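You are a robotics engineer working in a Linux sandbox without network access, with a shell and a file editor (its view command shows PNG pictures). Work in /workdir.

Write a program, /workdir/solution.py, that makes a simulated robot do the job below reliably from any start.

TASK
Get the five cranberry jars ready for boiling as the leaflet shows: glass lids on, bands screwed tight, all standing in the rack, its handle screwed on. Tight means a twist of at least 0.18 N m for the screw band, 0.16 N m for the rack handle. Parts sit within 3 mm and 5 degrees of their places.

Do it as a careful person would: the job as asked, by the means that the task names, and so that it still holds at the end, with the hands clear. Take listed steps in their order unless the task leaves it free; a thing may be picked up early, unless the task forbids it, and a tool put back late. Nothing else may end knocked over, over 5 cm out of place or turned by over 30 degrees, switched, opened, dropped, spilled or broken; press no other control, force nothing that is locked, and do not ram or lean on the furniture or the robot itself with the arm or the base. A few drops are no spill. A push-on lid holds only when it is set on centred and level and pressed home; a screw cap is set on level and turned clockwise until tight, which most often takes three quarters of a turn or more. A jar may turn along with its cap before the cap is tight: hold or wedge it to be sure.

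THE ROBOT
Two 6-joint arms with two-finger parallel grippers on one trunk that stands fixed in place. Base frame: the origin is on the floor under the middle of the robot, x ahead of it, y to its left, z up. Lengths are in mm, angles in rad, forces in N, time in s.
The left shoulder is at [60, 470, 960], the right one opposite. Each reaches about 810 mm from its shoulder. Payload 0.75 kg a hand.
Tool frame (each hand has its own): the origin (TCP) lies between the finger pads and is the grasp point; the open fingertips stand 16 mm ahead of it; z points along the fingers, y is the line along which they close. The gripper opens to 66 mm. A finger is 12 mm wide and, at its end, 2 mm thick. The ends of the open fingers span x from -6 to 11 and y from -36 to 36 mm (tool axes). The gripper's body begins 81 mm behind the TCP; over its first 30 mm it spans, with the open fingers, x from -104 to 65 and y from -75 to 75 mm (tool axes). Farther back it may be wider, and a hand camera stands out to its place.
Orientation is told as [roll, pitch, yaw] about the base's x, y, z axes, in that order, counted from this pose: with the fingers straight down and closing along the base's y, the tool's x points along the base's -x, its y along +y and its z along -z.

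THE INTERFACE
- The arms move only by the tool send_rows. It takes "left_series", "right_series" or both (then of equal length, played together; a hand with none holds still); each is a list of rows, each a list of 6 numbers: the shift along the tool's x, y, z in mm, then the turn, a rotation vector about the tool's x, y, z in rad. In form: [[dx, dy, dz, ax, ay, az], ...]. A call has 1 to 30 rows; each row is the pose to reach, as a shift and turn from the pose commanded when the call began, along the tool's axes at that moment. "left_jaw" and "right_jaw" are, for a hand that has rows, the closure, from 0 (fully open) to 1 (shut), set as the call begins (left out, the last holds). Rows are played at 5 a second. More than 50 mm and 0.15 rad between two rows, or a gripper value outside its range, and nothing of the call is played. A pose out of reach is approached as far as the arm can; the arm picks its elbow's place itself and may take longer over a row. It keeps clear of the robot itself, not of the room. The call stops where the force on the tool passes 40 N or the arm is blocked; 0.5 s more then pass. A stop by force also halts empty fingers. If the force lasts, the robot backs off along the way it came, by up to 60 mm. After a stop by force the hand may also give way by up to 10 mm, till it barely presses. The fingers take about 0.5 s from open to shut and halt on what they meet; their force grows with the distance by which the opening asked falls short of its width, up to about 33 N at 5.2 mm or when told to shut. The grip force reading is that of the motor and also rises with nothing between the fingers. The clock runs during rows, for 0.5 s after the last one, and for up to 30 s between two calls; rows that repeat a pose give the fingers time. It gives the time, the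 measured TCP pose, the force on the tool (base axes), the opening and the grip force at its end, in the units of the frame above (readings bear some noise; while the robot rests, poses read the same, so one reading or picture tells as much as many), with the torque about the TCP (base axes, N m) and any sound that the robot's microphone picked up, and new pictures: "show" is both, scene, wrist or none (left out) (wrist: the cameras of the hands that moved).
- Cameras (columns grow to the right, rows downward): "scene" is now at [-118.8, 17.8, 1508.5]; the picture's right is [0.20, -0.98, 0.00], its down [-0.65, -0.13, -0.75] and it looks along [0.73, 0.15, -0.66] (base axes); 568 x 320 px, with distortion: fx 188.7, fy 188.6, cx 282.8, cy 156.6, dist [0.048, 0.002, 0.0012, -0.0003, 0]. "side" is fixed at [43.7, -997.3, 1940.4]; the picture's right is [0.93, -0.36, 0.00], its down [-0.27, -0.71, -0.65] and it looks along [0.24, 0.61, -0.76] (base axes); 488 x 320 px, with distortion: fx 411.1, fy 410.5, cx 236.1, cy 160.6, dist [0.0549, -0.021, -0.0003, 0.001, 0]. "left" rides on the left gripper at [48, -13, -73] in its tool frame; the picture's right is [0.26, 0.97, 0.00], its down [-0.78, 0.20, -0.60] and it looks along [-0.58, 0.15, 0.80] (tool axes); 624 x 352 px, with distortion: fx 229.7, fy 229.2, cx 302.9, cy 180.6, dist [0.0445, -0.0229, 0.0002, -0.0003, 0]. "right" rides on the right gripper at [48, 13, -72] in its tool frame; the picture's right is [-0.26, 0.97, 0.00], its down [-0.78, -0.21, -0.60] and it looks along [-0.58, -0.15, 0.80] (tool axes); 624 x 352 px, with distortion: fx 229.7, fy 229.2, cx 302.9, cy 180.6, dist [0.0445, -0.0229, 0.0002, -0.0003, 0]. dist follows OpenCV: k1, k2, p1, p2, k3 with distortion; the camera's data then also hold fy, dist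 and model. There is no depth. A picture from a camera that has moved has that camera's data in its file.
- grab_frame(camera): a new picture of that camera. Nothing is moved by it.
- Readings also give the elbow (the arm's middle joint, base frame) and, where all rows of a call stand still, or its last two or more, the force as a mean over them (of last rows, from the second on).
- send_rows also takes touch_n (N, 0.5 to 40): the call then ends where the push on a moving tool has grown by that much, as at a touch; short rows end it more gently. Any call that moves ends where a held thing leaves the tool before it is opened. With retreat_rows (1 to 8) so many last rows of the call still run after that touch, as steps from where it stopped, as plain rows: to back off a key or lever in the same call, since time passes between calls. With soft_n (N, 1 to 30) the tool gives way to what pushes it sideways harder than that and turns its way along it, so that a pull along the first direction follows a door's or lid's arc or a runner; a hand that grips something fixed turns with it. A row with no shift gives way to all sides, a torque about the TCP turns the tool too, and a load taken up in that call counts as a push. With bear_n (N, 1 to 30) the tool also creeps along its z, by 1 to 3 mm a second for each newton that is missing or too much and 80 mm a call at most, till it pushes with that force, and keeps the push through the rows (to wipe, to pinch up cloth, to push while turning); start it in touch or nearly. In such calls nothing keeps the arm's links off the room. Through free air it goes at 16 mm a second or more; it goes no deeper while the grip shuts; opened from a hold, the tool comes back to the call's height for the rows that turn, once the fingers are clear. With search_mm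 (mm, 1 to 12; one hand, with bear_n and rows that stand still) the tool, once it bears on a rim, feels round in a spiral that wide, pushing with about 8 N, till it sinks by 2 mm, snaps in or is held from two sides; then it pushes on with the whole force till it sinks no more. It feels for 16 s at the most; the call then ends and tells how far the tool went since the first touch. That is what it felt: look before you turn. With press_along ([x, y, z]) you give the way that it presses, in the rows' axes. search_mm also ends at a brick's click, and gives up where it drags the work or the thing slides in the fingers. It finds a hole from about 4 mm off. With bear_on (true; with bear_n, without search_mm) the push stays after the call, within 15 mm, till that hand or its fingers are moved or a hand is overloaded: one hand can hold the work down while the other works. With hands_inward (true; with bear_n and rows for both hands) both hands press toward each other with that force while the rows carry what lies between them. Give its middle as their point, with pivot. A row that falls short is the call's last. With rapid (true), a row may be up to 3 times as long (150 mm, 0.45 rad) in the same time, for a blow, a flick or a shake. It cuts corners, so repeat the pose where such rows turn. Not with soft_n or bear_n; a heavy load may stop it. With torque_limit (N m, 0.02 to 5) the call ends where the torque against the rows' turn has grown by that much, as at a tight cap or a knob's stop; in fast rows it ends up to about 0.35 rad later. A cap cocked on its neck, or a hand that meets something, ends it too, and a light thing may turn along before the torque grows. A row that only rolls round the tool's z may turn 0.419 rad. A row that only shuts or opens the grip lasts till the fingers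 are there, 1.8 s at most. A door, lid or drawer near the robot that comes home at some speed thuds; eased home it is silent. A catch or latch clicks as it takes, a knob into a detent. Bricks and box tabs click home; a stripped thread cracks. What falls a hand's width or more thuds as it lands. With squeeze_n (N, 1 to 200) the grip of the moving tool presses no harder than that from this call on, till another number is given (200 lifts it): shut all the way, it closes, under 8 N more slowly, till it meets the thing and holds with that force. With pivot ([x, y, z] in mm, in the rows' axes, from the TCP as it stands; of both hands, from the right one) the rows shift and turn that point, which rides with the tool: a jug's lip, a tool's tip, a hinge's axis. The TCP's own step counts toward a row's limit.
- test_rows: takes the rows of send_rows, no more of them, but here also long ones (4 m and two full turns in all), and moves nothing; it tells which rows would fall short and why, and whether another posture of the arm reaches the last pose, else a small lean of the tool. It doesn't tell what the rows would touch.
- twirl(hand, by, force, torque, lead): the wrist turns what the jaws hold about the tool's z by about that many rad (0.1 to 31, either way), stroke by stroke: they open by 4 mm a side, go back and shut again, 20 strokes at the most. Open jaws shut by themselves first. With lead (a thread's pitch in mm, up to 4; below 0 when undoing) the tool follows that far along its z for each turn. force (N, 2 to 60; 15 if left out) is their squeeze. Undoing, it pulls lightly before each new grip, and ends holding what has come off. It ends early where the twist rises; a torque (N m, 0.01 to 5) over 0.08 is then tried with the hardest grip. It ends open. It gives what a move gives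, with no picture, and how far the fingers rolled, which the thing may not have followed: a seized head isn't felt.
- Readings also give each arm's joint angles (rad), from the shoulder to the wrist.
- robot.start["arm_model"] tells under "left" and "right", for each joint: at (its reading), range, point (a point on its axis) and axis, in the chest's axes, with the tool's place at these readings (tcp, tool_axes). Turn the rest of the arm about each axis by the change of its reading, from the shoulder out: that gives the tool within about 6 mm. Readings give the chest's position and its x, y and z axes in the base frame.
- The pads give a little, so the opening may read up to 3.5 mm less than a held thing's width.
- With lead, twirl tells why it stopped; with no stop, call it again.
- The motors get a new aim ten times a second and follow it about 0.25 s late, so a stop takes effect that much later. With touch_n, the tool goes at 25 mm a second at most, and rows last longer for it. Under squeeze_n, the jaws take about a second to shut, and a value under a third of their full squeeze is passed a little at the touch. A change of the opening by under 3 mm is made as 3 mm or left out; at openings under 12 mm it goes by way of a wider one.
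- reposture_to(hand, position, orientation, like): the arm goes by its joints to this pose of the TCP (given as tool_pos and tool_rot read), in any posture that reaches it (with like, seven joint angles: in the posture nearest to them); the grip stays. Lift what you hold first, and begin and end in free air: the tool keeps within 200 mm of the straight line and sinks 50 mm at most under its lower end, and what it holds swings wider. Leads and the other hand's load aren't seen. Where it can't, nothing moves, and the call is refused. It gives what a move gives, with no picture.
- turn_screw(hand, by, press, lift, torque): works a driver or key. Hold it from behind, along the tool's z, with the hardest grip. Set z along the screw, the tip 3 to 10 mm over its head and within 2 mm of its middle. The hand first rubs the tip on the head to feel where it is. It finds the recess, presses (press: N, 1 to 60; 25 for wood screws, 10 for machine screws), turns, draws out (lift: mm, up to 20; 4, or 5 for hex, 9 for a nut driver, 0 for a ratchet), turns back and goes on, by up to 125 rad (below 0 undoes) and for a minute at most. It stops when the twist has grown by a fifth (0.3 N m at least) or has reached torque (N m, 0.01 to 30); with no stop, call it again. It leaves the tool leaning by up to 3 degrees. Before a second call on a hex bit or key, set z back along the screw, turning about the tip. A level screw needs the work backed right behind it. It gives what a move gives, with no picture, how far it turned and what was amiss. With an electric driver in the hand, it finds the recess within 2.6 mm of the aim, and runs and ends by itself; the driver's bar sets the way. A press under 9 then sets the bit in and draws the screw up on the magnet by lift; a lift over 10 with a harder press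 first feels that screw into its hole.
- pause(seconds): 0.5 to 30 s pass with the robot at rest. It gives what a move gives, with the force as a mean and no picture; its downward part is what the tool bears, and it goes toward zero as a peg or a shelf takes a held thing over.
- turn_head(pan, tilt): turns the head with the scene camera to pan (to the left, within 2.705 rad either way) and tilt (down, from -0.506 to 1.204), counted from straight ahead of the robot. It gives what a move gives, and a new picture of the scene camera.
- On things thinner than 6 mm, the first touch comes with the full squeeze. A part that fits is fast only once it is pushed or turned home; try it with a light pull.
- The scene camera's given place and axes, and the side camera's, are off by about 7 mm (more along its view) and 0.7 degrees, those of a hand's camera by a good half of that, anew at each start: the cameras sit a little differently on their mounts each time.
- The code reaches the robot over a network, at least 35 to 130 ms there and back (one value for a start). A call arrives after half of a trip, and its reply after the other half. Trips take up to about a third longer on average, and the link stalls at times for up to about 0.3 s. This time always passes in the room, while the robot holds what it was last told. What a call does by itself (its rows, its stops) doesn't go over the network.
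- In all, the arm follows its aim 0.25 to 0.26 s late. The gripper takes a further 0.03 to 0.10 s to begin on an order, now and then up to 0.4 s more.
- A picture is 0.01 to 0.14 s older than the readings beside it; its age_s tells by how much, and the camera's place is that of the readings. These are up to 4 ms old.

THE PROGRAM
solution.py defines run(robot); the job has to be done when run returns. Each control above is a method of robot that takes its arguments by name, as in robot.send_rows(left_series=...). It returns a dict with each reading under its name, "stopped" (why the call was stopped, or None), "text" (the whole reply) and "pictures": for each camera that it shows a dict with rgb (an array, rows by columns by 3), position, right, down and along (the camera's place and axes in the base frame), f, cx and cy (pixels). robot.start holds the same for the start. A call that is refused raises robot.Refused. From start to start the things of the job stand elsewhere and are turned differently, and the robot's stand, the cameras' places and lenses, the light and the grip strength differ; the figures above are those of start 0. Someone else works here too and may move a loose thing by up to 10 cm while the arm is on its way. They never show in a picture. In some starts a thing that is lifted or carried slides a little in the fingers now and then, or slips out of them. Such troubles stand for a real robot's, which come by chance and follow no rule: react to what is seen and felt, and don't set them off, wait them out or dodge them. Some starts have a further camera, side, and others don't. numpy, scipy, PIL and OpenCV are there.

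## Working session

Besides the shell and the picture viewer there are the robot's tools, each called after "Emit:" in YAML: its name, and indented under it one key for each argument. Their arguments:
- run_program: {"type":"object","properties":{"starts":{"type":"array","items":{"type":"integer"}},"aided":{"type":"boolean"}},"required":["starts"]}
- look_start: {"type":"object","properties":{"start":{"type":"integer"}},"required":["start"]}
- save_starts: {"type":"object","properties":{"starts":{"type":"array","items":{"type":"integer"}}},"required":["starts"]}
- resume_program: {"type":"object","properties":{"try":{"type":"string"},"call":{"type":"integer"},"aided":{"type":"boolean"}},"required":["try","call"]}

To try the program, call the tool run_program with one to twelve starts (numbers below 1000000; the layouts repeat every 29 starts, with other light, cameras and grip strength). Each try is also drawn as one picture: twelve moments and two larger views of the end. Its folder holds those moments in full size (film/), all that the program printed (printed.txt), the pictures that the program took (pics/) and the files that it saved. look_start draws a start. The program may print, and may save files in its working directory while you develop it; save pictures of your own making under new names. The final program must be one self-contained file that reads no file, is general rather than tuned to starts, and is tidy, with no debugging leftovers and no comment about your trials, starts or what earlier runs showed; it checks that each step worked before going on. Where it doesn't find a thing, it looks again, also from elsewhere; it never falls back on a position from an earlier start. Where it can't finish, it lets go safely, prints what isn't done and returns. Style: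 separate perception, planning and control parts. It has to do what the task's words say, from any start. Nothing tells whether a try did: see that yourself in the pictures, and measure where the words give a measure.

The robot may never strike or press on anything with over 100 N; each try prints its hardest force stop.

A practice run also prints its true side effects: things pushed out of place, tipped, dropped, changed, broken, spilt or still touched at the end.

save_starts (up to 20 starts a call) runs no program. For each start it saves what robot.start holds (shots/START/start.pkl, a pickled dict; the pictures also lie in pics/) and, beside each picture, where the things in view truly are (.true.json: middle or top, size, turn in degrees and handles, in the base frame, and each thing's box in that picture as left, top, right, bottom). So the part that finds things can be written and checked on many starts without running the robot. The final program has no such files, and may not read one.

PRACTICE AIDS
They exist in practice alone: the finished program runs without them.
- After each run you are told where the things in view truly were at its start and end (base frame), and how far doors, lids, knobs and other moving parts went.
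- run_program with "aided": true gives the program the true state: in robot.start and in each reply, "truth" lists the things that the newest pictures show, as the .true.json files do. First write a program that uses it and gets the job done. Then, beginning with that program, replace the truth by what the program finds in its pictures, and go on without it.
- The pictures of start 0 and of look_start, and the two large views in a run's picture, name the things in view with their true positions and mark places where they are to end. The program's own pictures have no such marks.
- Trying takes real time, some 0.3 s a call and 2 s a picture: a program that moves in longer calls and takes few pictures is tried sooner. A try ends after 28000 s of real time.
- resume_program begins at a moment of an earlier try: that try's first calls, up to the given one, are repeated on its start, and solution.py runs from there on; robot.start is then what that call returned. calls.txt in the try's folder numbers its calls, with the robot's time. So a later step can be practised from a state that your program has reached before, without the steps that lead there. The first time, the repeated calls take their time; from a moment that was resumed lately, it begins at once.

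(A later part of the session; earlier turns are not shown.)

```bash
cd /workdir && cat src/c_see.py src/d_find.py
```

```text
# ======================================================================================
# Perception: pictures, edges and the fitting of outlines
# ======================================================================================

class Camera:
    """A pinhole camera with lens distortion. The columns of `axes` are right, down and along."""

    def __init__(self, lens, position, axes):
        self.matrix, self.distortion = self.lens = lens
        self.position, self.axes = position, axes

    def project(self, points):
        local = (points - self.position) @ self.axes
        x, y = np.moveaxis(local[..., :2] / np.maximum(local[..., 2:], 1e-3), -1, 0)
        k1, k2, p1, p2, k3 = self.distortion
        r2 = np.minimum(x * x + y * y, 3.2)
        radial = 1 + r2 * (k1 + r2 * (k2 + r2 * k3))
        bent = np.stack([x * radial + 2 * p1 * x * y + p2 * (r2 + 2 * x * x),
                         y * radial + 2 * p2 * x * y + p1 * (r2 + 2 * y * y)], -1)
        return bent * np.diag(self.matrix)[:2] + self.matrix[:2, 2]

    def rays(self, pixels):
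        flat = cv2.undistortPoints(np.reshape(pixels, (-1, 1, 2)).astype(float), *self.lens)
        return np.c_[flat.reshape(-1, 2), np.ones(len(flat))] @ self.axes.T

    def hit(self, rays, height):
        """Where rays meet a level plane."""
        return self.position + rays * ((height - self.position[2]) / np.minimum(rays[..., 2:], -1e-3))


class Calibration:
    """What is known of one arm: its camera's place on the hand and the errors of its joints."""

    def __init__(self, side, start):
        picture = start["pictures"][side]
        position, axes = read_pose(start, side)
        u, _, vt = np.linalg.svd(np.array([picture["right"], picture["down"], picture["along"]]).T)
        matrix = np.array([[picture["f"], 0, picture["cx"]],
                           [0, picture.get("fy", picture["f"]), picture["cy"]], [0, 0, 1.0]])
        lens = matrix, np.array(picture.get("dist", np.zeros(5)), float)
        self.side = side
        self.mount = Camera(lens, axes.T @ (picture["position"] - position), axes.T @ u @ vt)
        self.offsets = np.zeros(6)

    def camera(self, joints):
        position, axes = forward(self.side, joints + self.offsets)
        return Camera(self.mount.lens, position + axes @ self.mount.position, axes @ self.mount.axes)


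def sample(image, pixels):
    """Interpolated values of an image at any array of pixels."""
    flat = np.asarray(pixels, np.float32).reshape(-1, 2)
    padded = np.concatenate([flat, np.zeros((1024 - len(flat) % 1024, 2), np.float32)])
    values = cv2.remap(image, padded.reshape(-1, 1024, 2), None, cv2.INTER_LINEAR)
    return values.reshape(len(padded), -1)[:len(flat)].reshape(*pixels.shape[:-1], values[0, 0].size)


def finger_lines(opening):
    """The straight edges of both fingers that a hand camera sees: tip, inner and outer edge."""
    half = opening / 2
    lines = np.array([[[7.2, half, 15.2], [0.5, half, 15.2]],
                      [[-1.9, half, 12.7], [-23.5, half + 5.7, -50.0]],
                      [[9.12, half + 1.32, 13.2], [17.1, half + 17.0, -25.0]]])
    return lines, lines * [1, -1, 1]


class View:
    """A hand camera's picture with its colour gradients and the arm's state when it was taken."""

    def __init__(self, calibration, reply):
        side = calibration.side
        self.calibration = calibration
        self.joints, self.opening = read_joints(reply, side), reply[side + "_grip_width"]
        self.colour = cv2.GaussianBlur(reply["pictures"][side]["rgb"].astype(np.float32), (0, 0), 0.8)
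        noise = 2 * np.sqrt(cv2.GaussianBlur(self.colour.mean(2), (0, 0), 6) + 4)[..., None]
        self.gx = cv2.Sobel(self.colour, -1, 1, 0, scale=1 / 8) / noise
        self.gy = cv2.Sobel(self.colour, -1, 0, 1, scale=1 / 8) / noise
        xx, yy, xy = ((a * b).sum(2) for a, b in ((self.gx,) * 2, (self.gy,) * 2, (self.gx, self.gy)))
        self.strength = np.sqrt(xx + yy)
        self.grain = {0: np.dstack([xx - yy, 2 * xy]) / (xx + yy + 0.35 ** 2)[..., None]}
        self.free = self.unmasked()

    @property
    def camera(self):
        return self.calibration.camera(self.joints)

    @property
    def tool(self):
        return forward(self.calibration.side, self.joints + self.calibration.offsets)

    def unmasked(self):
        """The pixels that the fingers leave free."""
        free = np.zeros(self.strength.shape, np.uint8)
        free[3:-3, 3:-3] = 1
        for _, inner, outer in finger_lines(self.opening):
            (a, b), (c, d) = (self.calibration.mount.project(line) for line in (inner, outer))
            b, d = a + 4 * (b - a), c + 6 * (d - c)
            finger = [np.array([c, a, b, [d[0], b[1]], d]).astype(np.int32)]
            cv2.fillPoly(free, finger, 0)
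            cv2.polylines(free, finger, True, 0, 7)
        return free

    def shows(self, points, camera=None, blocks=()):
        """Which points are in the picture, and hidden neither by the fingers nor by `blocks`."""
        camera = camera or self.camera
        ahead = unit(points - camera.position) @ camera.axes[:, 2] > 0.5
        seen = ahead & (sample(self.free, camera.project(points))[:, 0] > 0)
        for thing in blocks:
            seen[seen] = ~hidden_by(thing, points[seen], camera.position)
        return seen

    def agreement(self, pixels, normals, blur=0):
        """From -1 to 1: how far the picture has an edge with that normal at each pixel."""
        if blur not in self.grain:
            self.grain[blur] = cv2.GaussianBlur(self.grain[0], (0, 0), blur)
        grain, (nx, ny) = sample(self.grain[blur], pixels), np.moveaxis(normals, -1, 0)
        return grain[..., 0] * (nx * nx - ny * ny) + grain[..., 1] * 2 * nx * ny

    def nearest_edges(self, pixels, normals, reach):
        """For each pixel the way along its normal to the best edge nearby, and that edge's weight."""
        steps = np.arange(-reach - 0.5, reach + 0.6, 0.5)
        probes = pixels[:, None] + steps[:, None] * normals[:, None]
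        gx, gy = sample(self.gx, probes), sample(self.gy, probes)
        nx, ny = normals.T[:, :, None, None]
        across = np.linalg.norm(gx * nx + gy * ny, axis=-1)
        along = np.linalg.norm(gx * ny - gy * nx, axis=-1)[:, 1:-1]
        before, here, after = across[:, :-2], across[:, 1:-1], across[:, 2:]
        peaks = (here >= before) & (here > after) & (here > 1.5 * along)
        weights = peaks * here ** 2 / (here ** 2 + 0.3 ** 2)
        ways = steps[1:-1] + peaks * 0.25 * (before - after) / np.minimum(before - 2 * here + after, -1e-6)
        best = np.arange(len(pixels)), np.argmax(weights * np.sqrt(here) * np.exp(-(ways / reach) ** 2), 1)
        return ways[best], weights[best]

    def edge_rays(self):
        """Rays through the edge pixels, rays one pixel farther along each edge, and weights."""
        angle = 0.5 * np.arctan2(self.grain[0][..., 1], self.grain[0][..., 0])
        slopes = [(500 * np.minimum(self.strength, 30) * part(angle)).astype(np.int16) for part in (np.cos, np.sin)]
        rows, columns = np.nonzero(cv2.Canny(*slopes, 80, 120, L2gradient=True) * self.free)
        pixels, angle = np.c_[columns, rows].astype(float), angle[rows, columns]
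        onward = pixels + np.c_[-np.sin(angle), np.cos(angle)]
        weights = np.linalg.norm(self.grain[0][rows, columns], axis=1)
        return self.camera.rays(pixels), self.camera.rays(onward), weights


def hidden_by(thing, points, eye):
    """Which points an upright thing hides from the eye."""
    sight = eye - points
    low, high = (np.clip((thing.foot[2] + z - points[:, 2]) / sight[:, 2], 0, 1) for z in (0, thing.shape.height))
    closest = ((thing.foot - points) * sight) @ FLAT / (sight ** 2 @ FLAT + 1e-9)
    passing = (points + np.clip(closest, low, high)[:, None] * sight - thing.foot) * FLAT
    return (np.linalg.norm(passing, axis=1) < thing.shape.radius + 1.5) & (high > low)


def unhidden(piece, blocks, eye):
    points, directions = piece
    seen = ~np.any([hidden_by(thing, points, eye) for thing in blocks] + [np.zeros(len(points), bool)], axis=0)
    return points[seen], directions[seen]


def line_points(a, b, spacing):
    count = int(np.linalg.norm(b - a) / spacing) + 2
    return np.linspace(a, b, count), np.tile(unit(b - a), (count, 1))


def outline(thing, eye, spacing=3.5):
    """Points on the edges that a thing shows to the eye, and the edges' directions there."""
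    offset = eye - thing.foot
    aside = offset - thing.axis * (offset @ thing.axis)
    front, distance = unit(aside), np.linalg.norm(aside) + 1e-9
    flank = np.cross(thing.axis, front)
    pieces = []
    for radius, height, part in thing.shape.rings:
        if part in ("top", "bottom"):
            part = "all" if (offset @ thing.axis > height) == (part == "top") else "facing"
        angle = np.linspace(-np.pi, np.pi, int(2 * np.pi * radius / spacing), endpoint=False)[:, None]
        low, high = {"all": (-1, 1), "near": (0, 1), "far": (-1, 0), "facing": (radius / distance, 1)}[part]
        angle = angle[(np.cos(angle[:, 0]) >= low) & (np.cos(angle[:, 0]) <= high)]
        pieces.append((thing.at(height) + radius * (np.cos(angle) * front + np.sin(angle) * flank),
                       np.cos(angle) * flank - np.sin(angle) * front))
    for radius, low, high in thing.shape.walls:
        if distance > 1.3 * radius:
            slant = distance / np.linalg.norm(eye - thing.at(low))
            for angle in np.arccos(radius / distance) * np.array([-1, 1]):
                out = radius * (np.cos(angle) * front + np.sin(angle) * flank)
                pieces.append(line_points(thing.at(low) + out, thing.at(high) + out, spacing / slant))
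    if thing.shape is RACK:
        pieces = [unhidden(piece, thing.jars(), eye) for piece in pieces]
        pieces += [unhidden(outline(thing.part(well), eye, spacing), thing.jars(but=well), eye) for well in range(5)]
    return tuple(np.vstack(part) for part in zip(*pieces))


class Sighting:
    """The edge points that one view should show, and how they move there with a rigid motion."""

    def __init__(self, view, camera, points, directions, share=1.0):
        self.view, self.camera, self.points, self.share = view, camera, points, share
        tangents = unit(camera.project(points + 0.2 * directions) - camera.project(points))
        self.normals = np.c_[tangents[:, 1], -tangents[:, 0]]

    def pixels(self, motion, centre):
        return self.camera.project((self.points - centre) @ turn(motion[3:]).T + centre + motion[:3])

    def linearised(self, motion, centre, modes):
        pixels = self.pixels(motion, centre)
        return pixels, np.stack([self.pixels(motion + 0.01 * mode, centre) - pixels for mode in modes], -1) / 0.01


def search(sightings, centre, modes, blurs, tries):
    """The best weights of the modes for laying the outline on the edges, by random search."""
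    random = np.random.default_rng(0)
    models = [sighting.linearised(np.zeros(6), centre, modes) for sighting in sightings]
    trials = random.normal(size=(tries, len(modes)))
    trials[0] = 0
    for blur in np.repeat(blurs, 2):
        scores = sum(sighting.view.agreement(pixels + np.moveaxis(slopes @ trials.T, -1, 0), sighting.normals, blur).sum(1)
                     for sighting, (pixels, slopes) in zip(sightings, models))
        best = trials[np.argsort(-scores * np.exp(-0.01 * (trials ** 2).sum(1)))[:tries // 20]]
        a, b, c = best[random.integers(len(best), size=(3, tries))]
        trials = a + 0.6 * (b - c) * random.random((tries, 1)) + 0.03 * blur * random.normal(size=a.shape)
        trials[:len(best)] = best
    return trials[0]


def align(sightings, centre, modes, blurs=(), tries=300):
    """The motion (shift, and turn about the centre) that lays outlines on the pictures' edges.

    Each row of `modes` is one standard deviation of that motion. Also gives the share of the
    outline that then lies on an edge.
    """
    weights = search(sightings, centre, modes, blurs, tries) if len(blurs) else np.zeros(len(modes))
    for reach in (3, 2, 1.5):
        rows = []
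        for sighting in sightings:
            pixels, slopes = sighting.linearised(weights @ modes, centre, modes)
            rows.append((np.einsum("pc,pck->pk", sighting.normals, slopes),
                         *sighting.view.nearest_edges(pixels, sighting.normals, reach)))
        slopes, ways, trust = (np.concatenate(part) for part in zip(*rows))
        step = np.zeros(len(modes))
        for scale in (reach, reach / 2, 0.8):
            pull = slopes.T * trust / (1 + ((ways - slopes @ step) / scale) ** 2) ** 2 / 1.5 ** 2
            step = np.linalg.solve(pull @ slopes + np.eye(len(modes)), pull @ ways - weights)
        weights = weights + step
    return weights @ modes, float(np.mean(trust * (np.abs(ways - slopes @ step) < 0.8)))


def spread(shift, tilt=0.0, yaw=0.0):
    """Modes of motion along and about the frame's axes."""
    sizes = np.r_[shift, tilt, tilt, yaw]
    return np.diag(sizes)[sizes > 0]


def sightings_of(views, thing, blocks=(), in_hand=False):
    """What each view should show of a thing. With `in_hand` it is given in the tool frame."""
    sightings = []
    for view in views:
        camera = view.calibration.mount if in_hand else view.camera
        points, directions = outline(thing, camera.position)
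        seen = view.shows(points, camera, blocks)
        if seen.sum() > 5:
            sightings.append(Sighting(view, camera, points[seen], directions[seen], seen.mean()))
    return sightings


def track(views, thing, modes, blurs=(3, 1.5), blocks=(), in_hand=False, least=0.3):
    """The thing as the views show it, starting from where it is expected.

    None if no view shows the share `least` of its outline.
    """
    for stage in (blurs, ()) if len(blurs) else ((),):
        sightings = sightings_of(views, thing, blocks, in_hand)
        if all(sighting.share < least for sighting in sightings):
            return None
        centre = thing.at(thing.shape.height)
        motion, match = align(sightings, centre, modes, stage)
        axis = turn(motion[3:]) @ thing.axis
        foot = centre + motion[:3] - thing.shape.height * axis
        thing = replace(thing, foot=foot, axis=axis, yaw=thing.yaw + motion[5], match=match)
        modes = modes * 0.7
    return thing


def calibrate_mount(calibration, views):
    """Find the camera's true place on the hand from the fingers' edges."""
    mount, sightings = calibration.mount, []
    for view in views:
        pieces = [line_points(*line, 1.2) for finger in finger_lines(view.opening) for line in finger]
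        sightings.append(Sighting(view, mount, *(np.vstack(part) for part in zip(*pieces))))
    modes = spread([4.0, 4.0, 4.0], 0.004, 0.004)
    motion, match = align(sightings, mount.position, modes, (8, 5, 3, 2, 1), tries=2000)
    back = turn(motion[3:]).T
    calibration.mount = Camera(mount.lens, mount.position - back @ motion[:3], back @ mount.axes)
    return match


# ======================================================================================
# Perception: finding things, and the errors of the joints
# ======================================================================================

CELL = 2.0  # size of a cell in the maps of the workspace
JOINT_ERROR = np.array([0.015, 0.01, 0.012, 0.035, 0.02, 0.04])  # typical lasting errors of the readings
JOINT_SCATTER = np.array([0.001, 0.001, 0.001, 0.002, 0.002, 0.002])  # and what differs from pose to pose
MAP_SIZE = tuple(((WORKSPACE[1] - WORKSPACE[0]) / CELL).astype(int))


def vote_map(camera, edges, shape, height, blur=3.0):
    """For each cell, about the share of a shape's circles that shows with its foot there."""
    rays, onward, weights = edges
    votes, length = np.zeros(np.prod(MAP_SIZE)), 0.0
    for radius, z, part in shape.rings:
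        points = camera.hit(rays, height + z)
        steps = camera.hit(onward, height + z) - points
        worth = weights * np.minimum(np.linalg.norm(steps, axis=1), 5.0)
        across = np.cross(unit(steps), UP)
        for outward in (across, -across):
            centres = points - radius * outward
            near = ((camera.position - centres) * outward).sum(1) > 0
            cells = np.round((centres[:, :2] - WORKSPACE[0]) / CELL).astype(int)
            valid = ((cells >= 0) & (cells < MAP_SIZE)).all(1) & ((part == "all") | (near != (part == "far")))
            votes += np.bincount(np.ravel_multi_index(cells[valid].T, MAP_SIZE), worth[valid], len(votes))
        length += np.pi * radius * (2 if part == "all" else 1)
    return ndimage.gaussian_filter(votes.reshape(MAP_SIZE), blur / CELL) * 2 * np.pi * (blur / CELL) ** 2 / length


def peaks(scores, least, most):
    """The cells that score best within their surroundings, best first."""
    cells = np.argwhere((scores == ndimage.maximum_filter(scores, 15)) & (scores > least))
    return cells[np.argsort(-scores[tuple(cells.T)])[:most]]


def cell_point(cell, height):
    return np.r_[WORKSPACE[0] + CELL * cell, height]


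def surface_colours(view, thing, rings):
    """The colours that a view shows along circles on a thing (given like a shape's rings)."""
    camera = view.camera
    points = outline(Thing(Shape("probe", 0, 0, rings, ()), thing.foot, thing.axis), camera.position, 2.5)[0]
    return sample(view.colour, camera.project(points[view.shows(points, camera)]))


def disc(height, radii=(5.0, 10.0, 15.0)):
    return [(radius, height, "all") for radius in radii]


def share_of(test, colours):
    return test(*colours.T).sum() / (len(colours) + 3)


def cranberry(red, green, blue):
    return (red - green > 0.25 * (red + green + 10)) & (blue > 0.8 * green)


def golden(red, green, blue):
    return (green - blue > 0.33 * (green + 10)) & (red > 0.95 * green) & (red < 1.55 * green)


def pale(*channels):
    return (np.min(channels, axis=0) > 70) & (np.ptp(channels, axis=0) < 0.33 * np.max(channels, axis=0))


def looks_right(view, thing):
    """Whether outline and colours suit a thing that is expected there. Level faces may show only glare."""
    if thing is None:
        return False
    shape = thing.shape
    if shape is JAR:
        rings = disc(54.0, (8.0, 16.0)) + [(27.0, 17.0, "facing"), (27.0, 38.0, "facing")]
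        return thing.match > 0.36 and share_of(cranberry, surface_colours(view, thing, rings)) > 0.1
    if shape is BAND:
        rings = disc(shape.height, (23.0,)) + [(28.2, 7.0, "facing"), (28.2, 14.0, "facing")]
        return thing.match > 0.5 and share_of(golden, surface_colours(view, thing, rings)) > 0.15
    if shape is LID:
        middle, rim = (surface_colours(view, thing, rings) for rings in (disc(shape.height), disc(shape.height, (21.0,))))
        return thing.match > 0.36 and share_of(pale, middle) > 0.6 and share_of(golden, rim) < 0.2
    return thing.match > 0.35


def unmistakable(view, thing):
    """The stricter test for a thing that turns up in a search."""
    if not looks_right(view, thing):
        return False
    if thing.shape is LID:
        greys = surface_colours(view, thing, disc(LID.height, (5.0, 10.0, 15.0, 20.0))).mean(1)
        return thing.match > 0.62 and np.percentile(np.abs(greys / np.median(greys) - 1), 80) < 0.07
    return thing.shape is JAR or thing.match > 0.66


def detect(view, shapes, looseness=1.0):
    """All things of these shapes that one view shows standing on the table or the trays."""
    camera, edges, found = view.camera, view.edge_rays(), []
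    for shape in shapes:
        for cell in peaks(vote_map(camera, edges, shape, TRAY), 0.17 if shape is JAR else 0.3, 12):
            fit = track([view], Thing(shape, cell_point(cell, TRAY)), spread([3, 3, 6 * looseness], 0.025 * looseness),
                        blurs=(2,), least=0.5)
            if unmistakable(view, fit):
                found.append(fit)
    found.sort(key=lambda thing: -thing.match)
    return [thing for i, thing in enumerate(found) if all(gap(thing.foot, other.foot) > 30 for other in found[:i])]


def find_rack(view, stages, looseness=1.0, blocks=()):
    """The rack, where a rim shows together with what its five wells hold; else None."""
    camera, edges = view.camera, view.edge_rays()
    votes = {stage: np.minimum(vote_map(camera, edges, STAGES[stage][0], TABLE + STAGES[stage][1], 4.0), 0.5)
             for stage in set(stages)}
    racks = [Thing(RACK, np.zeros(3), yaw=yaw, stages=stages)
             for yaw in np.arange(0, np.pi * (2 if len(votes) > 1 else 0.4), 0.07)]
    scores = np.array([sum(np.roll(votes[stage], -np.round(rack.part(well).foot[:2] / CELL).astype(int), (0, 1))
                           for well, stage in enumerate(stages)) for rack in racks])
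    fits = [track([view], replace(racks[scores[:, cell[0], cell[1]].argmax()], foot=cell_point(cell, TABLE)),
                  spread([4, 4, 8 * looseness], 0.03 * looseness, 0.05), blocks=blocks, least=0.5)
            for cell in peaks(scores.max(0) + vote_map(camera, edges, RACK, TABLE, 5.0), 0.6, 2)]
    return max((fit for fit in fits if looks_right(view, fit)), key=lambda fit: fit.match, default=None)


def blackness(colours):
    brightest = colours.max(-1)
    return np.clip((130 - brightest) / 70, 0, 1) * np.clip(2.5 - 7 * np.ptp(colours, axis=-1) / (brightest + 25), 0, 1)


def black_spots(views, height, blocks):
    """Places at a height that the views show black."""
    cells = np.indices(MAP_SIZE)[:, ::2, ::2]
    points = np.c_[WORKSPACE[0] + CELL * cells.reshape(2, -1).T, np.full(cells[0].size, height)]
    black, count = np.zeros(len(points)), np.full(len(points), 0.7)
    for view in views:
        seen = view.shows(points, blocks=blocks)
        black[seen] += blackness(sample(view.colour, view.camera.project(points[seen])))
        count += seen
    scores = ndimage.gaussian_filter((black / count).reshape(cells[0].shape), 3.5 / CELL)
    return [cell_point(2 * cell, height) for cell in peaks(scores, 0.2, 4)]


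def rod_contrast(views, knobs, axes, blocks):
    """From 0 to 1 for each pose of the handle: how its rod stands out from what is on both sides."""
    rods = knobs[:, None] - np.linspace(18, 88, 15)[:, None] * axes[:, None]
    total, count = 0.0, 10.0
    for view in views:
        camera = view.camera
        aside = unit(np.cross(axes[:, None], rods - camera.position))
        seen = view.shows(rods.reshape(-1, 3), camera, blocks).reshape(rods.shape[:2])
        seen &= np.abs(unit(rods - camera.position) @ axes[:, :, None])[..., 0] < 0.93
        left, *rod, right = (sample(view.colour, camera.project(rods + step * aside)) for step in (-8, -1.5, 1.5, 8))
        ridge = np.linalg.norm(np.array(rod) - (left + right) / 2, axis=-1).max(0) - np.linalg.norm(left - right, axis=-1)
        total, count = total + (np.clip(ridge / 35, 0, 1) * seen).sum(1), count + seen.sum(1)
    return total / count


def find_handle(views, others):
    """The handle, standing on its peg or lying: a black knob from which a rod leads to a socket."""
    lying = [unit(heading(angle) + 0.07 * UP) for angle in np.arange(0, 2 * np.pi, 0.05)]
    shifts, fits = np.linspace(-6, 6, 5), []
    for height, poses in ((TRAY + KNOB, [(x * X + y * Y, UP) for x in shifts for y in shifts]),
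                          (TRAY + HANDLE.radius, [(step * np.cross(axis, UP), axis) for axis in lying for step in shifts])):
        steps, axes = np.array(poses).transpose(1, 0, 2)
        for spot in black_spots(views, height, others):
            contrast = rod_contrast(views, spot + steps, axes, others)
            best = contrast.argmax()
            guess = Thing(HANDLE, spot + steps[best] - KNOB * axes[best], axes[best])
            fit = track(views, guess, spread([3, 3, 2], 0.03, 0.03), blocks=others, least=0.6)
            if fit is not None and fit.match > 0.3 and contrast[best] > 0.3:
                fits.append(fit)
    return max(fits, key=lambda fit: fit.match, default=None)


Fix = namedtuple("Fix", "view shape height local")  # a thing's top: its true height, and where a camera saw it


def fixes_of(view, thing):
    camera = view.camera
    parts, floor = ([thing.part(well) for well in range(5)], TABLE) if thing.shape is RACK else ([thing], TRAY)
    return [Fix(view, part.shape, floor + part.shape.height, (part.at(part.shape.height) - camera.position) @ camera.axes)
            for part in parts]


def calibrate_joints(calibrations, fixes):
    """Find the joints' errors for which all views agree on where things are, and on their heights.

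    Gives the number of pairs of sightings that then agree.
    """
    views = list(dict.fromkeys(fix.view for fix in fixes))
    owner = np.array([views.index(fix.view) for fix in fixes])
    kinds = np.array([fix.shape.name for fix in fixes])
    first, second = np.nonzero((kinds[:, None] == kinds) & (owner[:, None] < owner))
    spreads = np.r_[JOINT_ERROR, JOINT_ERROR, np.tile(JOINT_SCATTER, len(views))]
    errors = np.zeros((2 + len(views), 6))  # of both arms, then what each single view adds
    for width in np.repeat((22, 14, 8, 5, 3), 3):
        points, slopes, depths = [], np.zeros((len(fixes), 3, *errors.shape)), []
        for i, fix in enumerate(fixes):
            calibration, own = fix.view.calibration, 2 + owner[i]
            arm, joints = SIDES.index(calibration.side), fix.view.joints + errors[own]
            camera = calibration.camera(joints)
            ray = camera.axes @ fix.local
            point = camera.hit(ray, fix.height)
            motion = jacobian(calibration.side, joints + calibration.offsets, point)
            motion[:2] -= np.outer(ray[:2] / ray[2], motion[2])
            slopes[i, :, arm] = slopes[i, :, own] = motion
            points.append([point[0], point[1], camera.position[2] + ray[2] - fix.height])
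            depths.append([-ray[2], np.linalg.norm(ray)])
        points, slopes, (drop, distance) = np.array(points), slopes.reshape(len(fixes), 3, -1), np.array(depths).T
        noise = 0.3 + 0.0015 * distance ** 2 / drop
        apart, variance = (points[first] - points[second])[:, :2], noise[first] ** 2 + noise[second] ** 2
        alike = np.exp(-(apart ** 2).sum(1) / (2 * (width ** 2 + 2 * variance)))
        company = np.bincount(np.r_[first, second], np.r_[alike, alike], len(fixes))
        weights = np.r_[np.repeat(2 * alike / (variance + 0.1 * width ** 2) / (1 + company[first]), 2),
                        1 / ((0.025 * drop) ** 2 + points[:, 2] ** 2)]
        rows = np.vstack([(slopes[first] - slopes[second])[:, :2].reshape(-1, errors.size), slopes[:, 2]])
        pull = rows.T * weights
        errors -= np.linalg.solve(pull @ rows + np.diag(spreads ** -2.0),
                                  pull @ np.r_[apart.ravel(), points[:, 2]] + errors.ravel() / spreads ** 2).reshape(-1, 6)
        for calibration, offsets in zip(calibrations, errors):
            calibration.offsets = offsets.copy()
    return int((alike > 0.5).sum())
```

```bash
cd /workdir && cat src/e_world.py src/f_plan.py
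```

```text
class World:
    """What is known of the things: the loose parts, the handle, and the rack with its contents."""

    def __init__(self):
        self.loose, self.handle, self.rack = [], None, None

    def survey(self, views):
        """Calibrate both arms on these views, and take in the things on which several agree."""
        fixes = [fix for view in views for thing in detect(view, (JAR, LID, BAND)) + [find_rack(view, (EMPTY,) * 5)]
                 if thing is not None for fix in fixes_of(view, thing)]
        calibrations = {view.calibration.side: view.calibration for view in views}
        calibrate_joints([calibrations[side] for side in SIDES], fixes)
        racks = [find_rack(view, (EMPTY,) * 5, 0.3) for view in dict.fromkeys(fix.view for fix in fixes if fix.shape is WELL)]
        self.rack = max((rack for rack in racks if rack is not None), key=lambda rack: rack.match, default=None)
        places = [fix.view.camera.hit(fix.view.camera.axes @ fix.local, fix.height) for fix in fixes]
        groups = [(fix.shape, [there for other, there in zip(fixes, places) if other.shape is fix.shape and gap(here, there) < 8])
                  for fix, here in zip(fixes, places) if fix.shape is not WELL]
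        for shape, group in sorted(groups, key=lambda entry: -len(entry[1])):
            foot = np.mean(group, axis=0) * FLAT + TRAY * UP
            if len(group) > 1 and not self.on_rack(foot) and all(gap(foot, thing.foot) > 35 for thing in self.loose):
                self.loose.append(Thing(shape, foot))
        self.seek_handle(views)

    def on_rack(self, point):
        return self.rack is not None and gap(point, self.rack.foot) < RACK.radius

    def jars(self, but=None):
        """All jars, as they may hide other things."""
        return [thing for thing in self.loose if thing.shape is JAR and thing is not but] + (self.rack.jars() if self.rack else [])

    def seek_handle(self, views):
        self.handle = find_handle(views, self.loose + (self.rack.jars() if self.rack else []))
        return self.handle

    def notice(self, view):
        """Take in the loose parts that a view shows from near by."""
        for thing in detect(view, (JAR, LID, BAND), 0.6):
            if self.on_rack(thing.foot) or np.linalg.norm(thing.foot - view.camera.position) > 420:
                continue
            known = next((other for other in self.loose if gap(other.foot, thing.foot) < 35), None)
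            if known is None and view.shows(thing.at(thing.shape.height)[None], blocks=self.jars())[0]:
                self.loose.append(Thing(thing.shape, thing.foot * FLAT + TRAY * UP))
            elif known is not None and known.shape is thing.shape and gap(known.foot, thing.foot) > 8:
                known.foot = thing.foot * FLAT + TRAY * UP

    def measure(self, view, thing):
        """A loose part as a close view shows it, standing on tray or table; None if it is gone."""
        blocks = self.jars(but=thing)
        fit = track([view], thing, spread([4, 4, 4], 0.015), blocks=blocks, least=0.4)
        if not looks_right(view, fit):
            return None
        floor = min((TABLE, TRAY), key=lambda height: abs(height - fit.foot[2]))
        if abs(fit.foot[2] - floor) > 5:
            return fit
        top = view.camera.hit(fit.at(thing.shape.height) - view.camera.position, floor + thing.shape.height)
        return track([view], Thing(thing.shape, top - thing.shape.height * UP), spread([1, 1, 0]), (), blocks)

    def follow_rack(self, view, blocks=()):
        """Update the rack's place from a view; False if the view does not show it."""
        expected = replace(self.rack, foot=self.rack.foot * FLAT + TABLE * UP, axis=UP)
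        fit = track([view], expected, spread([3, 3, 1.1], 0.006, 0.03), blocks=blocks, least=0.25)
        if not looks_right(view, fit):
            fit = find_rack(view, self.rack.stages, 0.3, blocks)
        self.rack = fit or self.rack
        return fit is not None

    def advance(self, well, stage):
        self.rack.stages = self.rack.stages[:well] + (stage,) + self.rack.stages[well + 1:]

    def obstacles(self, but=None):
        """Upright cylinders (x, y, radius, top) round all things but one, or all but one well."""
        things = [thing for thing in self.loose if thing is not but]
        if self.rack is not None:
            things += [self.rack.part(well) for well in range(5) if well != but]
        cylinders = [[*thing.foot[:2], max(thing.shape.radius, 27), thing.foot[2] + thing.shape.height] for thing in things]
        if self.handle is not None and self.handle is not but:
            cylinders += [[*self.handle.at(z)[:2], radius, self.handle.at(z)[2] + radius]
                          for z, radius in ((10, 12), (35, 10), (55, 10), (80, 10), (KNOB, 19))]
        return np.array(cylinders).reshape(-1, 4)

    def measure_part(self, view, well, stage, modes, blocks=()):
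        """The uppermost part that a well holds at a stage, as a view shows it; None if it does not."""
        fit = track([view], self.rack.part(well, stage), modes, (3, 1.5), self.rack.jars(but=well) + list(blocks), least=0.4)
        return fit if looks_right(view, fit) else None

    def measure_seat(self, view, well, stage, blocks):
        """Where the part of a stage has to sit, from what a view shows below it; None if it does not."""
        if stage == FILLED:
            return self.rack.part(well, stage).foot if self.follow_rack(view, blocks) else None
        below = self.measure_part(view, well, stage - 1, spread([2.5, 2.5, 0.8]), blocks)
        return None if below is None else below.at(STAGES[stage][1] - STAGES[stage - 1][1])


def measure_held(views, held):
    """A thing in the hand as the views show it. The pads keep it in their middle, but it may slide and pivot."""
    modes = np.diag([2.5, 0.5, 2.0, 0.012, 0.04, 0.0])[:5]
    fit = track(views, held, modes, in_hand=True, least=0.25)
    return fit if fit is not None and fit.match > 0.3 else held


def sits_right(part, seat):
    """Whether a part that was seen stands level on its seat."""
    return part is not None and gap(part.foot, seat) < 4.5 and abs(part.foot[2] - seat[2]) < 3.5 and part.axis[2] > np.cos(0.1)


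# ======================================================================================
# Planning: grasps, places and ways
# ======================================================================================

REACH = 588.0  # from shoulder to wrist, with the elbow still bent
ROLL_LIMIT = 2.95
OPEN = 66.0
STAND_OFF = 48.0  # how far behind a grasp the hand stops to look
RACK_PLACE = np.array([301.0, 5.0, TABLE])  # where both hands reach the wells with nearly upright fingers
HANDOVER = np.array([330.0, -30.0, 960.0])

# How a thing is held: the fingertips' height over its foot, and the opening that the jaws then read.
Grip = namedtuple("Grip", "height width")
GRIPS = {JAR: Grip(38.0, 53.1), LID: Grip(7.5, 47.1), BAND: Grip(6.0, 54.2), RACK: Grip(9.0, 21.0),
         HANDLE: Grip(105.0, 32.2)}
ROD_GRIP = Grip(50.0, 4.6)
ON_AXIS = FINGERTIP * [0.25, 1, 1]  # where the fingers hold what the wrist is to turn


def azimuth(side, point):
    return bearing(point - SHOULDER[side])


def nearer_side(point):
    return "left" if point[1] >= 0 else "right"


def parking(side):
    position = np.array([290.0, 440.0 * OUTWARD[side], 1020.0])
    return position, fingers_down(azimuth(side, position))


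def lookouts(side):
    """Poses from which a hand camera sees its half of the table, with the wrist turned in many ways."""
    edge = 520.0 if side == "left" else 400.0
    poses = []
    for x, y, z, lean, yaw in ((540, edge, 975, 0, -1.6), (410, 210, 980, 0, 0.2), (420, 40, 950, 0, -0.1),
                               (380, 0, 980, 0.15, 0.9), (390, edge - 230, 1010, 0, 0.7)):
        position = np.array([x, y * OUTWARD[side], z], float)
        toward = azimuth(side, position)
        poses.append((position, fingers_down(toward + yaw * OUTWARD[side], lean, toward)))
    return poses


def view_of(side, point, height=190.0, yaw=0.0):
    """A pose from which the hand camera looks down on a point, past the open fingers."""
    toward = azimuth(side, point)
    position = point * FLAT + (TABLE + height) * UP - 15 * heading(toward + yaw)
    return position, fingers_down(toward + yaw, lean_for(side, position, toward, 0.0), toward)


def in_reach(side, position, axes, back=STAND_OFF, reach=REACH):
    wrists = position - np.outer([HAND, HAND + back], axes[:, 2])
    return np.linalg.norm(wrists - SHOULDER[side], axis=1).max() <= reach


def lean_for(side, position, toward, back=STAND_OFF, reach=REACH):
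    """The least lean of the fingers to a compass angle with which the TCP gets to a position."""
    return next((lean for lean in np.arange(0, 0.8, 0.02)
                 if in_reach(side, position, fingers_down(toward, lean, toward), back, reach)), 0.8)


def hand_points(opening):
    """Points on the outside of the fingers, the camera and the gripper's body, in the tool frame."""
    half = opening / 2
    sections = ((15, half + 3, -2, 9), (-5, half + 10, -8, 13), (-25, half + 17, -15, 17), (-50, half + 32, -24, 24),
                (-62, 38, 30, 72), (-81, 75, -104, 65))
    return np.array([[x, y * sign, z] for z, y, back, front in sections
                     for x in np.linspace(back, front, 2 + (front - back) // 35) for sign in (-1, 0, 1) if sign or z < -60])


def held_points(held):
    """Points on the outside of a thing in the hand, in the tool frame."""
    across = unit(np.cross(held.axis, Y))
    rim = [np.cos(angle) * across + np.sin(angle) * Y for angle in np.arange(0, 2 * np.pi, np.pi / 6)]
    rings = held.shape.rings + ((held.shape.rings[0][0], 0.0, "all"),)
    return np.array([held.at(height) + radius * out for radius, height, _ in rings for out in rim])


def clearance(points, obstacles):
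    """The least distance of points from the cylinders, and from the upright things behind the workspace."""
    beside = np.linalg.norm(points[:, None, :2] - obstacles[:, :2], axis=2) - obstacles[:, 2]
    behind = WORKSPACE[1][0] + 10 + 0.5 * (points[:, 2] - TABLE) - points[:, 0]
    return min(np.maximum(beside, points[:, 2:] - obstacles[:, 3]).min(initial=np.inf), behind.min())


def easiest(side, poses, opening, obstacles):
    """Of the poses in reach, the one that best unites room for the hand with an unstrained wrist."""
    def strain(pose):
        position, axes = pose
        room = clearance(position + hand_points(opening) @ axes.T, obstacles)
        _, _, _, _, bend, roll = inverse(side, *pose)
        return 1.5 * max(0.0, 12 - room) + 25 * np.arccos(min(1.0, -axes[2, 2])) + 2 * abs(roll) + 40 * max(0.0, 0.6 - bend)

    return min((pose for pose in poses if in_reach(side, *pose, reach=REACH + 6)), key=strain, default=None)


def plan_grasp(side, thing, seat, obstacles):
    """The tool's pose for taking a standing thing such that it can also be set on `seat`."""
    height = GRIPS[thing.shape].height
    point, target = thing.at(height), seat + (height + FINGERTIP[2]) * UP
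    least = lean_for(side, target, azimuth(side, seat))
    poses = []
    for yaw in azimuth(side, point) + np.linspace(-1.6, 1.6, 33):
        lean = max(least, lean_for(side, point - fingers_down(yaw) @ FINGERTIP * [1, 1, 0.8], yaw))
        axes = fingers_down(yaw, lean, yaw)
        poses.append((point + 3 * np.sin(lean) * UP - axes @ FINGERTIP, axes))
    return easiest(side, poses, OPEN, obstacles)


def plan_rack_grasp(side, centre):
    """The tool's pose for taking the rack by the collar of its stud."""
    point, toward = centre * FLAT + (TABLE + GRIPS[RACK].height) * UP, azimuth(side, centre)
    axes = fingers_down(toward, lean_for(side, point + FINGERTIP[2] * UP, toward), toward)
    return point - axes @ FINGERTIP, axes


def plan_standing_grasp(side, handle):
    """The tool's pose for taking the standing handle by its knob, as upright as can be."""
    point, toward = handle.at(GRIPS[HANDLE].height), azimuth(side, handle.foot)
    axes = fingers_down(toward, lean_for(side, point + FINGERTIP[2] * UP, toward, 20.0, REACH + 8), toward)
    return point - axes @ ON_AXIS, axes


def plan_rod_grasp(side, handle):
    """The tool's pose for taking the lying handle by its rod, with the camera over the socket."""
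    point, toward = handle.at(ROD_GRIP.height) - 7.5 * UP, azimuth(side, handle.foot)
    yaw = toward + np.clip(wrap(bearing(handle.axis) - toward), -ROLL_LIMIT, ROLL_LIMIT)
    axes = fingers_down(yaw, lean_for(side, point + FINGERTIP[2] * UP, toward), toward)
    return point - axes @ FINGERTIP, axes


def choose_well(rack, stage, thing, side):
    """Jars fill the far wells first, so that none is carried over another; other parts go to the arm's side."""
    wells = [well for well in range(5) if rack.stages[well] == stage - 1]
    if stage == FILLED:
        return max(wells, key=lambda well: gap(rack.part(well).foot, thing.foot))
    return min(wells, key=lambda well: gap(rack.part(well).foot, SHOULDER[side]))


def free_spot(side, obstacles):
    """A place on the bare table, on that arm's side, that is far from all things."""
    spots = [np.array([315.0, y * OUTWARD[side], TABLE]) for y in (210, 250, 290, 330, 370)]
    return max(spots, key=lambda spot: min(70.0, clearance(spot[None], obstacles)))


def upright(held, axes):
    """Tool axes near the given ones in which the held thing stands upright."""
    tilt = np.cross(axes @ held.axis, UP)
    return turn(unit(tilt) * np.arcsin(min(1.0, np.linalg.norm(tilt)))) @ axes


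def plan_setting(side, held, seat, obstacles):
    """The tool's pose for setting the held thing upright on a seat."""
    turns = [upright(held, fingers_down(yaw)) for yaw in azimuth(side, seat) + np.linspace(-1.6, 1.6, 33)]
    return easiest(side, [(seat - axes @ held.foot, axes) for axes in turns], OPEN, obstacles)


def wound_back(side, point):
    """Upright tool axes from which the wrist can roll clockwise for nearly a full turn."""
    return fingers_down(azimuth(side, point) + ROLL_LIMIT - 0.08)


def plan_handover(held):
    """The left tool's pose for offering the knob of the handle that it holds by the rod."""
    axes = fingers_down(-np.pi / 2, np.pi / 4, -np.pi / 2) @ turn(np.cross(held.axis, -X))
    return HANDOVER - axes @ held.at(KNOB), axes


def plan_knob_grasp(handle):
    """The right tool's pose for taking the offered handle by its knob, in line with its rod."""
    axes = fingers_down(np.pi / 2, np.pi / 4, np.pi / 2)
    axes = turn(np.cross(axes[:, 2], -handle.axis)) @ axes
    return handle.at(GRIPS[HANDLE].height) - axes @ ON_AXIS, axes


def joint_line(side, joints, position, axes, step, swing=0.1):
    """Joint angles along a straight way of the tool, in steps of that length and angle at most."""
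    start, start_axes = forward(side, joints)
    roll = inverse(side, position, axes)[5]

    def joints_at(share):
        along = unit(start_axes[:, 2] + share * (axes[:, 2] - start_axes[:, 2]))
        across = unit(np.cross(Y, along))
        wrist = start + share * (position - start) - HAND * along - SHOULDER[side]
        wrist *= min(1.0, (REACH + 10) / np.linalg.norm(wrist))
        arm = inverse(side, SHOULDER[side] + wrist + HAND * along, np.c_[across, np.cross(along, across), along])
        return np.r_[arm[:5], joints[5] + share * (roll - joints[5])]

    count = int(np.linalg.norm(position - start) / step) + 1
    for _ in range(6):
        path = [joints_at(share) for share in np.arange(1, count + 1) / count]
        frames = [start_axes] + [forward(side, pose)[1] for pose in path]
        widest = max(np.linalg.norm(turn_of(a.T @ b)) for a, b in zip(frames, frames[1:]))
        if widest <= swing:
            break
        count = min(int(count * widest / swing) + 1, 150)
    return path


def plan_way(side, joints, position, axes, points, obstacles, step):
    """Joint angles that take the tool up, across and down, with its `points` clear of all things."""
    height = -np.inf
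    for pose in joint_line(side, joints, position, axes, 10.0, 0.08):
        tcp, turned = forward(side, pose)
        offsets = points @ turned.T
        near = np.linalg.norm((tcp + offsets)[:, None, :2] - obstacles[:, :2], axis=2) < obstacles[:, 2] + 12
        floor = np.where(near, obstacles[:, 3] + 15, 0).max(axis=1, initial=TRAY + 28)
        height = max(height, (floor - offsets[:, 2]).max())
    start, start_axes = forward(side, joints)
    path = [joints]
    if start[2] < height - 2:
        path += joint_line(side, joints, start * FLAT + height * UP, start_axes, 20.0)
        path += path[-1:]
    path += joint_line(side, path[-1], position * FLAT + max(height, position[2]) * UP, axes, step)
    if position[2] < height - 2:
        path += path[-1:] + joint_line(side, path[-1], position, axes, 20.0)
    return path[1:]


def probing_pattern(spacing):
    """Offsets at which to try a part that has not sunk in, nearest first."""
    return [np.zeros(3)] * 4 + [ring * spacing * heading(angle) for ring, count in ((1, 6), (2, 8))
                                for angle in np.arange(count) * 2 * np.pi / count]
```

```bash
cd /workdir && cat src/g_arm.py
```

```text
# ======================================================================================
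# Control: one arm
# ======================================================================================

STIFFNESS = np.array([43.0, 265.0, 227.0, 10.0, 37.0, 10.0])  # of the joints, N m per rad
ROLL = np.eye(6)[5]
TIGHTENING = 0.25  # N m beyond the wrist's friction; the job asks for 0.18 at most


class Setback(Exception):
    """A step did not work, but may when it is begun anew."""


class Impasse(Exception):
    """The job cannot be finished."""


def sag(joints):
    """How far each joint rests from its command under the arm's weight."""
    return np.array([0.0, 0.0105 + 0.024 * np.sin(joints[1]), 0.008, 0.0, 0.001, 0.0])


def friction(joints):
    """How far friction holds each joint back behind a moving command."""
    return np.array([0.0025, 0.58 * sag(joints)[1], 0.007, 0.0012, 0.001, 0.0045])


class Arm:
    """Moves one arm by its true joint angles, making up for their errors, sag and friction."""

    def __init__(self, robot, state, side):
        self.robot, self.state, self.side = robot, state, side
        self.calibration = Calibration(side, robot.start)
        self.clockwise = -OUTWARD[side]  # the sign of the last joint's clockwise roll
        self.lag = sag(self.readings)  # readings less commands
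        self.held, self.held_width = None, 0.0  # what the hand carries, in the tool frame

    @property
    def readings(self):
        return read_joints(self.state, self.side)

    @property
    def joints(self):
        return self.readings + self.calibration.offsets

    @property
    def pose(self):
        return forward(self.side, self.joints)

    @property
    def width(self):
        return self.state[self.side + "_grip_width"]

    def point(self, local):
        position, axes = self.pose
        return position + axes @ local

    def send(self, commands, opening=None, **options):
        """Play joint commands as rows of the tool. Tells why the call was stopped, if it was."""
        position, axes = forward(self.side, self.readings - self.lag)
        poses = [forward(self.side, command) for command in commands]
        options[self.side + "_series"] = [np.r_[(p - position) @ axes, turn_of(axes.T @ r)].round(6).tolist() for p, r in poses]
        if opening is not None:
            options[self.side + "_jaw"] = 1 - opening / OPEN
        self.state.update(self.robot.send_rows(**options))
        stopped = self.state["stopped"]
        self.lag = 0.3 * sag(self.readings) if stopped else self.readings - commands[-1]
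        if self.held is not None and self.width < 0.6 * self.held_width:
            name, self.held = self.held.shape.name, None
            raise Setback(f"the {name} slipped out of the fingers")
        return stopped

    def follow(self, path, touching=False, **options):
        """Take the joints through a path, with commands that lead each joint by its friction.

        Unless the hand may end up `touching` something, the lag is learnt anew from where it ends.
        """
        while len(path) > 25:
            stopped, path = self.follow(path[:20], touching, opening=options.get("opening")), path[20:]
            if stopped:
                return stopped
        start = aim = self.readings
        slack, way, commands = self.slack(), np.zeros(6), []
        for goal in np.array(path) - self.calibration.offsets:
            moving = np.abs(goal - aim) > 0.0012
            way, aim = np.where(moving, np.sign(goal - aim), way), np.where(moving, goal, aim)
            slack = slack + moving * 0.8 * (-way * friction(goal) - slack)
            commands.append(aim - sag(goal) - slack)
        stopped = self.send(commands, **options)
        if not stopped and not touching:
            end = self.readings
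            slack = np.where((np.abs(end - start) > 0.002) & (way != 0), -way * friction(end), self.slack())
            self.lag += 0.65 * (sag(end) + slack - self.lag)
        return stopped

    def slack(self):
        """The part of each joint's lag that friction holds."""
        limit = friction(self.readings)
        return np.clip(self.lag - sag(self.readings), -limit, limit)

    def move(self, position, axes, step=12.0, swing=0.1, **options):
        return self.follow(joint_line(self.side, self.joints, position, axes, step, swing), **options)

    def shift(self, way, step=12.0):
        position, axes = self.pose
        return self.move(position + way, axes, step)

    def view_after(self, path, **options):
        """Follow a path, and take a picture with the hand's camera at its end."""
        if self.follow(path + path[-1:], show="wrist", **options):
            raise Setback("the arm was stopped on its way")
        return View(self.calibration, self.state)

    def steer(self, local, target, free):
        """Joint angles that put a point of the hand on a target by moving only the `free` joints."""
        joints = self.joints
        for _ in range(3):
            position, axes = forward(self.side, joints)
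            point = position + axes @ local
            joints[free] += np.linalg.solve(jacobian(self.side, joints, point)[:len(free), free], (target - point)[:len(free)])
        return joints

    def trim(self, local, target):
        """Bring a point of the hand over a target with the wrist alone, which has little friction."""
        if gap(self.point(local), target) > 1.5:
            self.follow([self.steer(local, target, [3, 4])] * 2)

    def lower(self, local, target):
        """Bring a point of the hand over a target and down to it, with no heavy joint but the shoulder's lift.

        Gives the height that is left.
        """
        height = self.point(local)[2] - target[2]
        path = [self.steer(local, target, [3, 4])] * 2
        path += [self.steer(local, target + left * UP, [1, 3, 4]) for left in np.arange(0, height, 4.0)[::-1]]
        self.follow(path + path[-1:], touching=True)
        return self.point(local)[2] - target[2]

    def hoist(self, local, height):
        """Raise a point of the hand to a height, with no heavy joint but the shoulder's lift."""
        start = self.point(local)
        self.follow([self.steer(local, start * FLAT + z * UP, [1, 3, 4]) for z in np.linspace(start[2], height, 4)[1:]])

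    def nudge(self, change, rows, **options):
        """Change the joints' commands by that much, wherever the joints then get to."""
        return self.send(self.readings - self.lag + np.linspace(0 * change, change, rows + 1)[1:], **options)

    def grip(self, opening):
        if opening > 0:
            self.held = None
        self.nudge(np.zeros(6), 2 if opening > 0 else 3, opening=opening)

    def press(self, force):
        """Push down with about that many newtons more."""
        torques = jacobian(self.side, self.joints, self.pose[0]).T @ (-force * UP) / 1000
        self.nudge(torques / STIFFNESS, 3)

    def relax(self):
        """Take all load off the joints, so that the hand stays where it is when it lets go."""
        self.nudge(self.lag - sag(self.readings), 2)

    def roll(self, angle, step, **options):
        """Roll the hand clockwise about its axis. Tells whether the torque stopped it."""
        stopped = self.nudge(self.clockwise * angle * ROLL, int(abs(angle) / step) + 1, **options)
        return bool(stopped) and "torque" in stopped

    def roll_left(self):
        return ROLL_LIMIT - self.clockwise * self.readings[5]

    def wind_back(self):
        for share in (0.5, 1.0):
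            self.roll(share * (self.roll_left() - 2 * ROLL_LIMIT + 0.05), 0.4)

    def stroke(self, force):
        """Press and turn clockwise as far as the wrist goes. Gives the angle, and whether it ended tight.

        A stop in the quick turn counts only if a slow turn from a relaxed wrist meets the full torque.
        """
        start, tight = self.roll_left(), False
        self.press(force)
        while self.roll_left() > 0.7 and not tight:
            stiff = self.roll(min(self.roll_left() - 0.5, 2.75), 0.26, torque_limit=0.8 * TIGHTENING)
            if stiff or self.state["stopped"] or self.state[self.side + "_wrist_torque"][2] > 0.3:
                self.relax()
                self.press(force)
                tight = self.roll(min(self.roll_left(), 0.6), 0.05, torque_limit=TIGHTENING)
        self.relax()
        return start - self.roll_left(), tight
```

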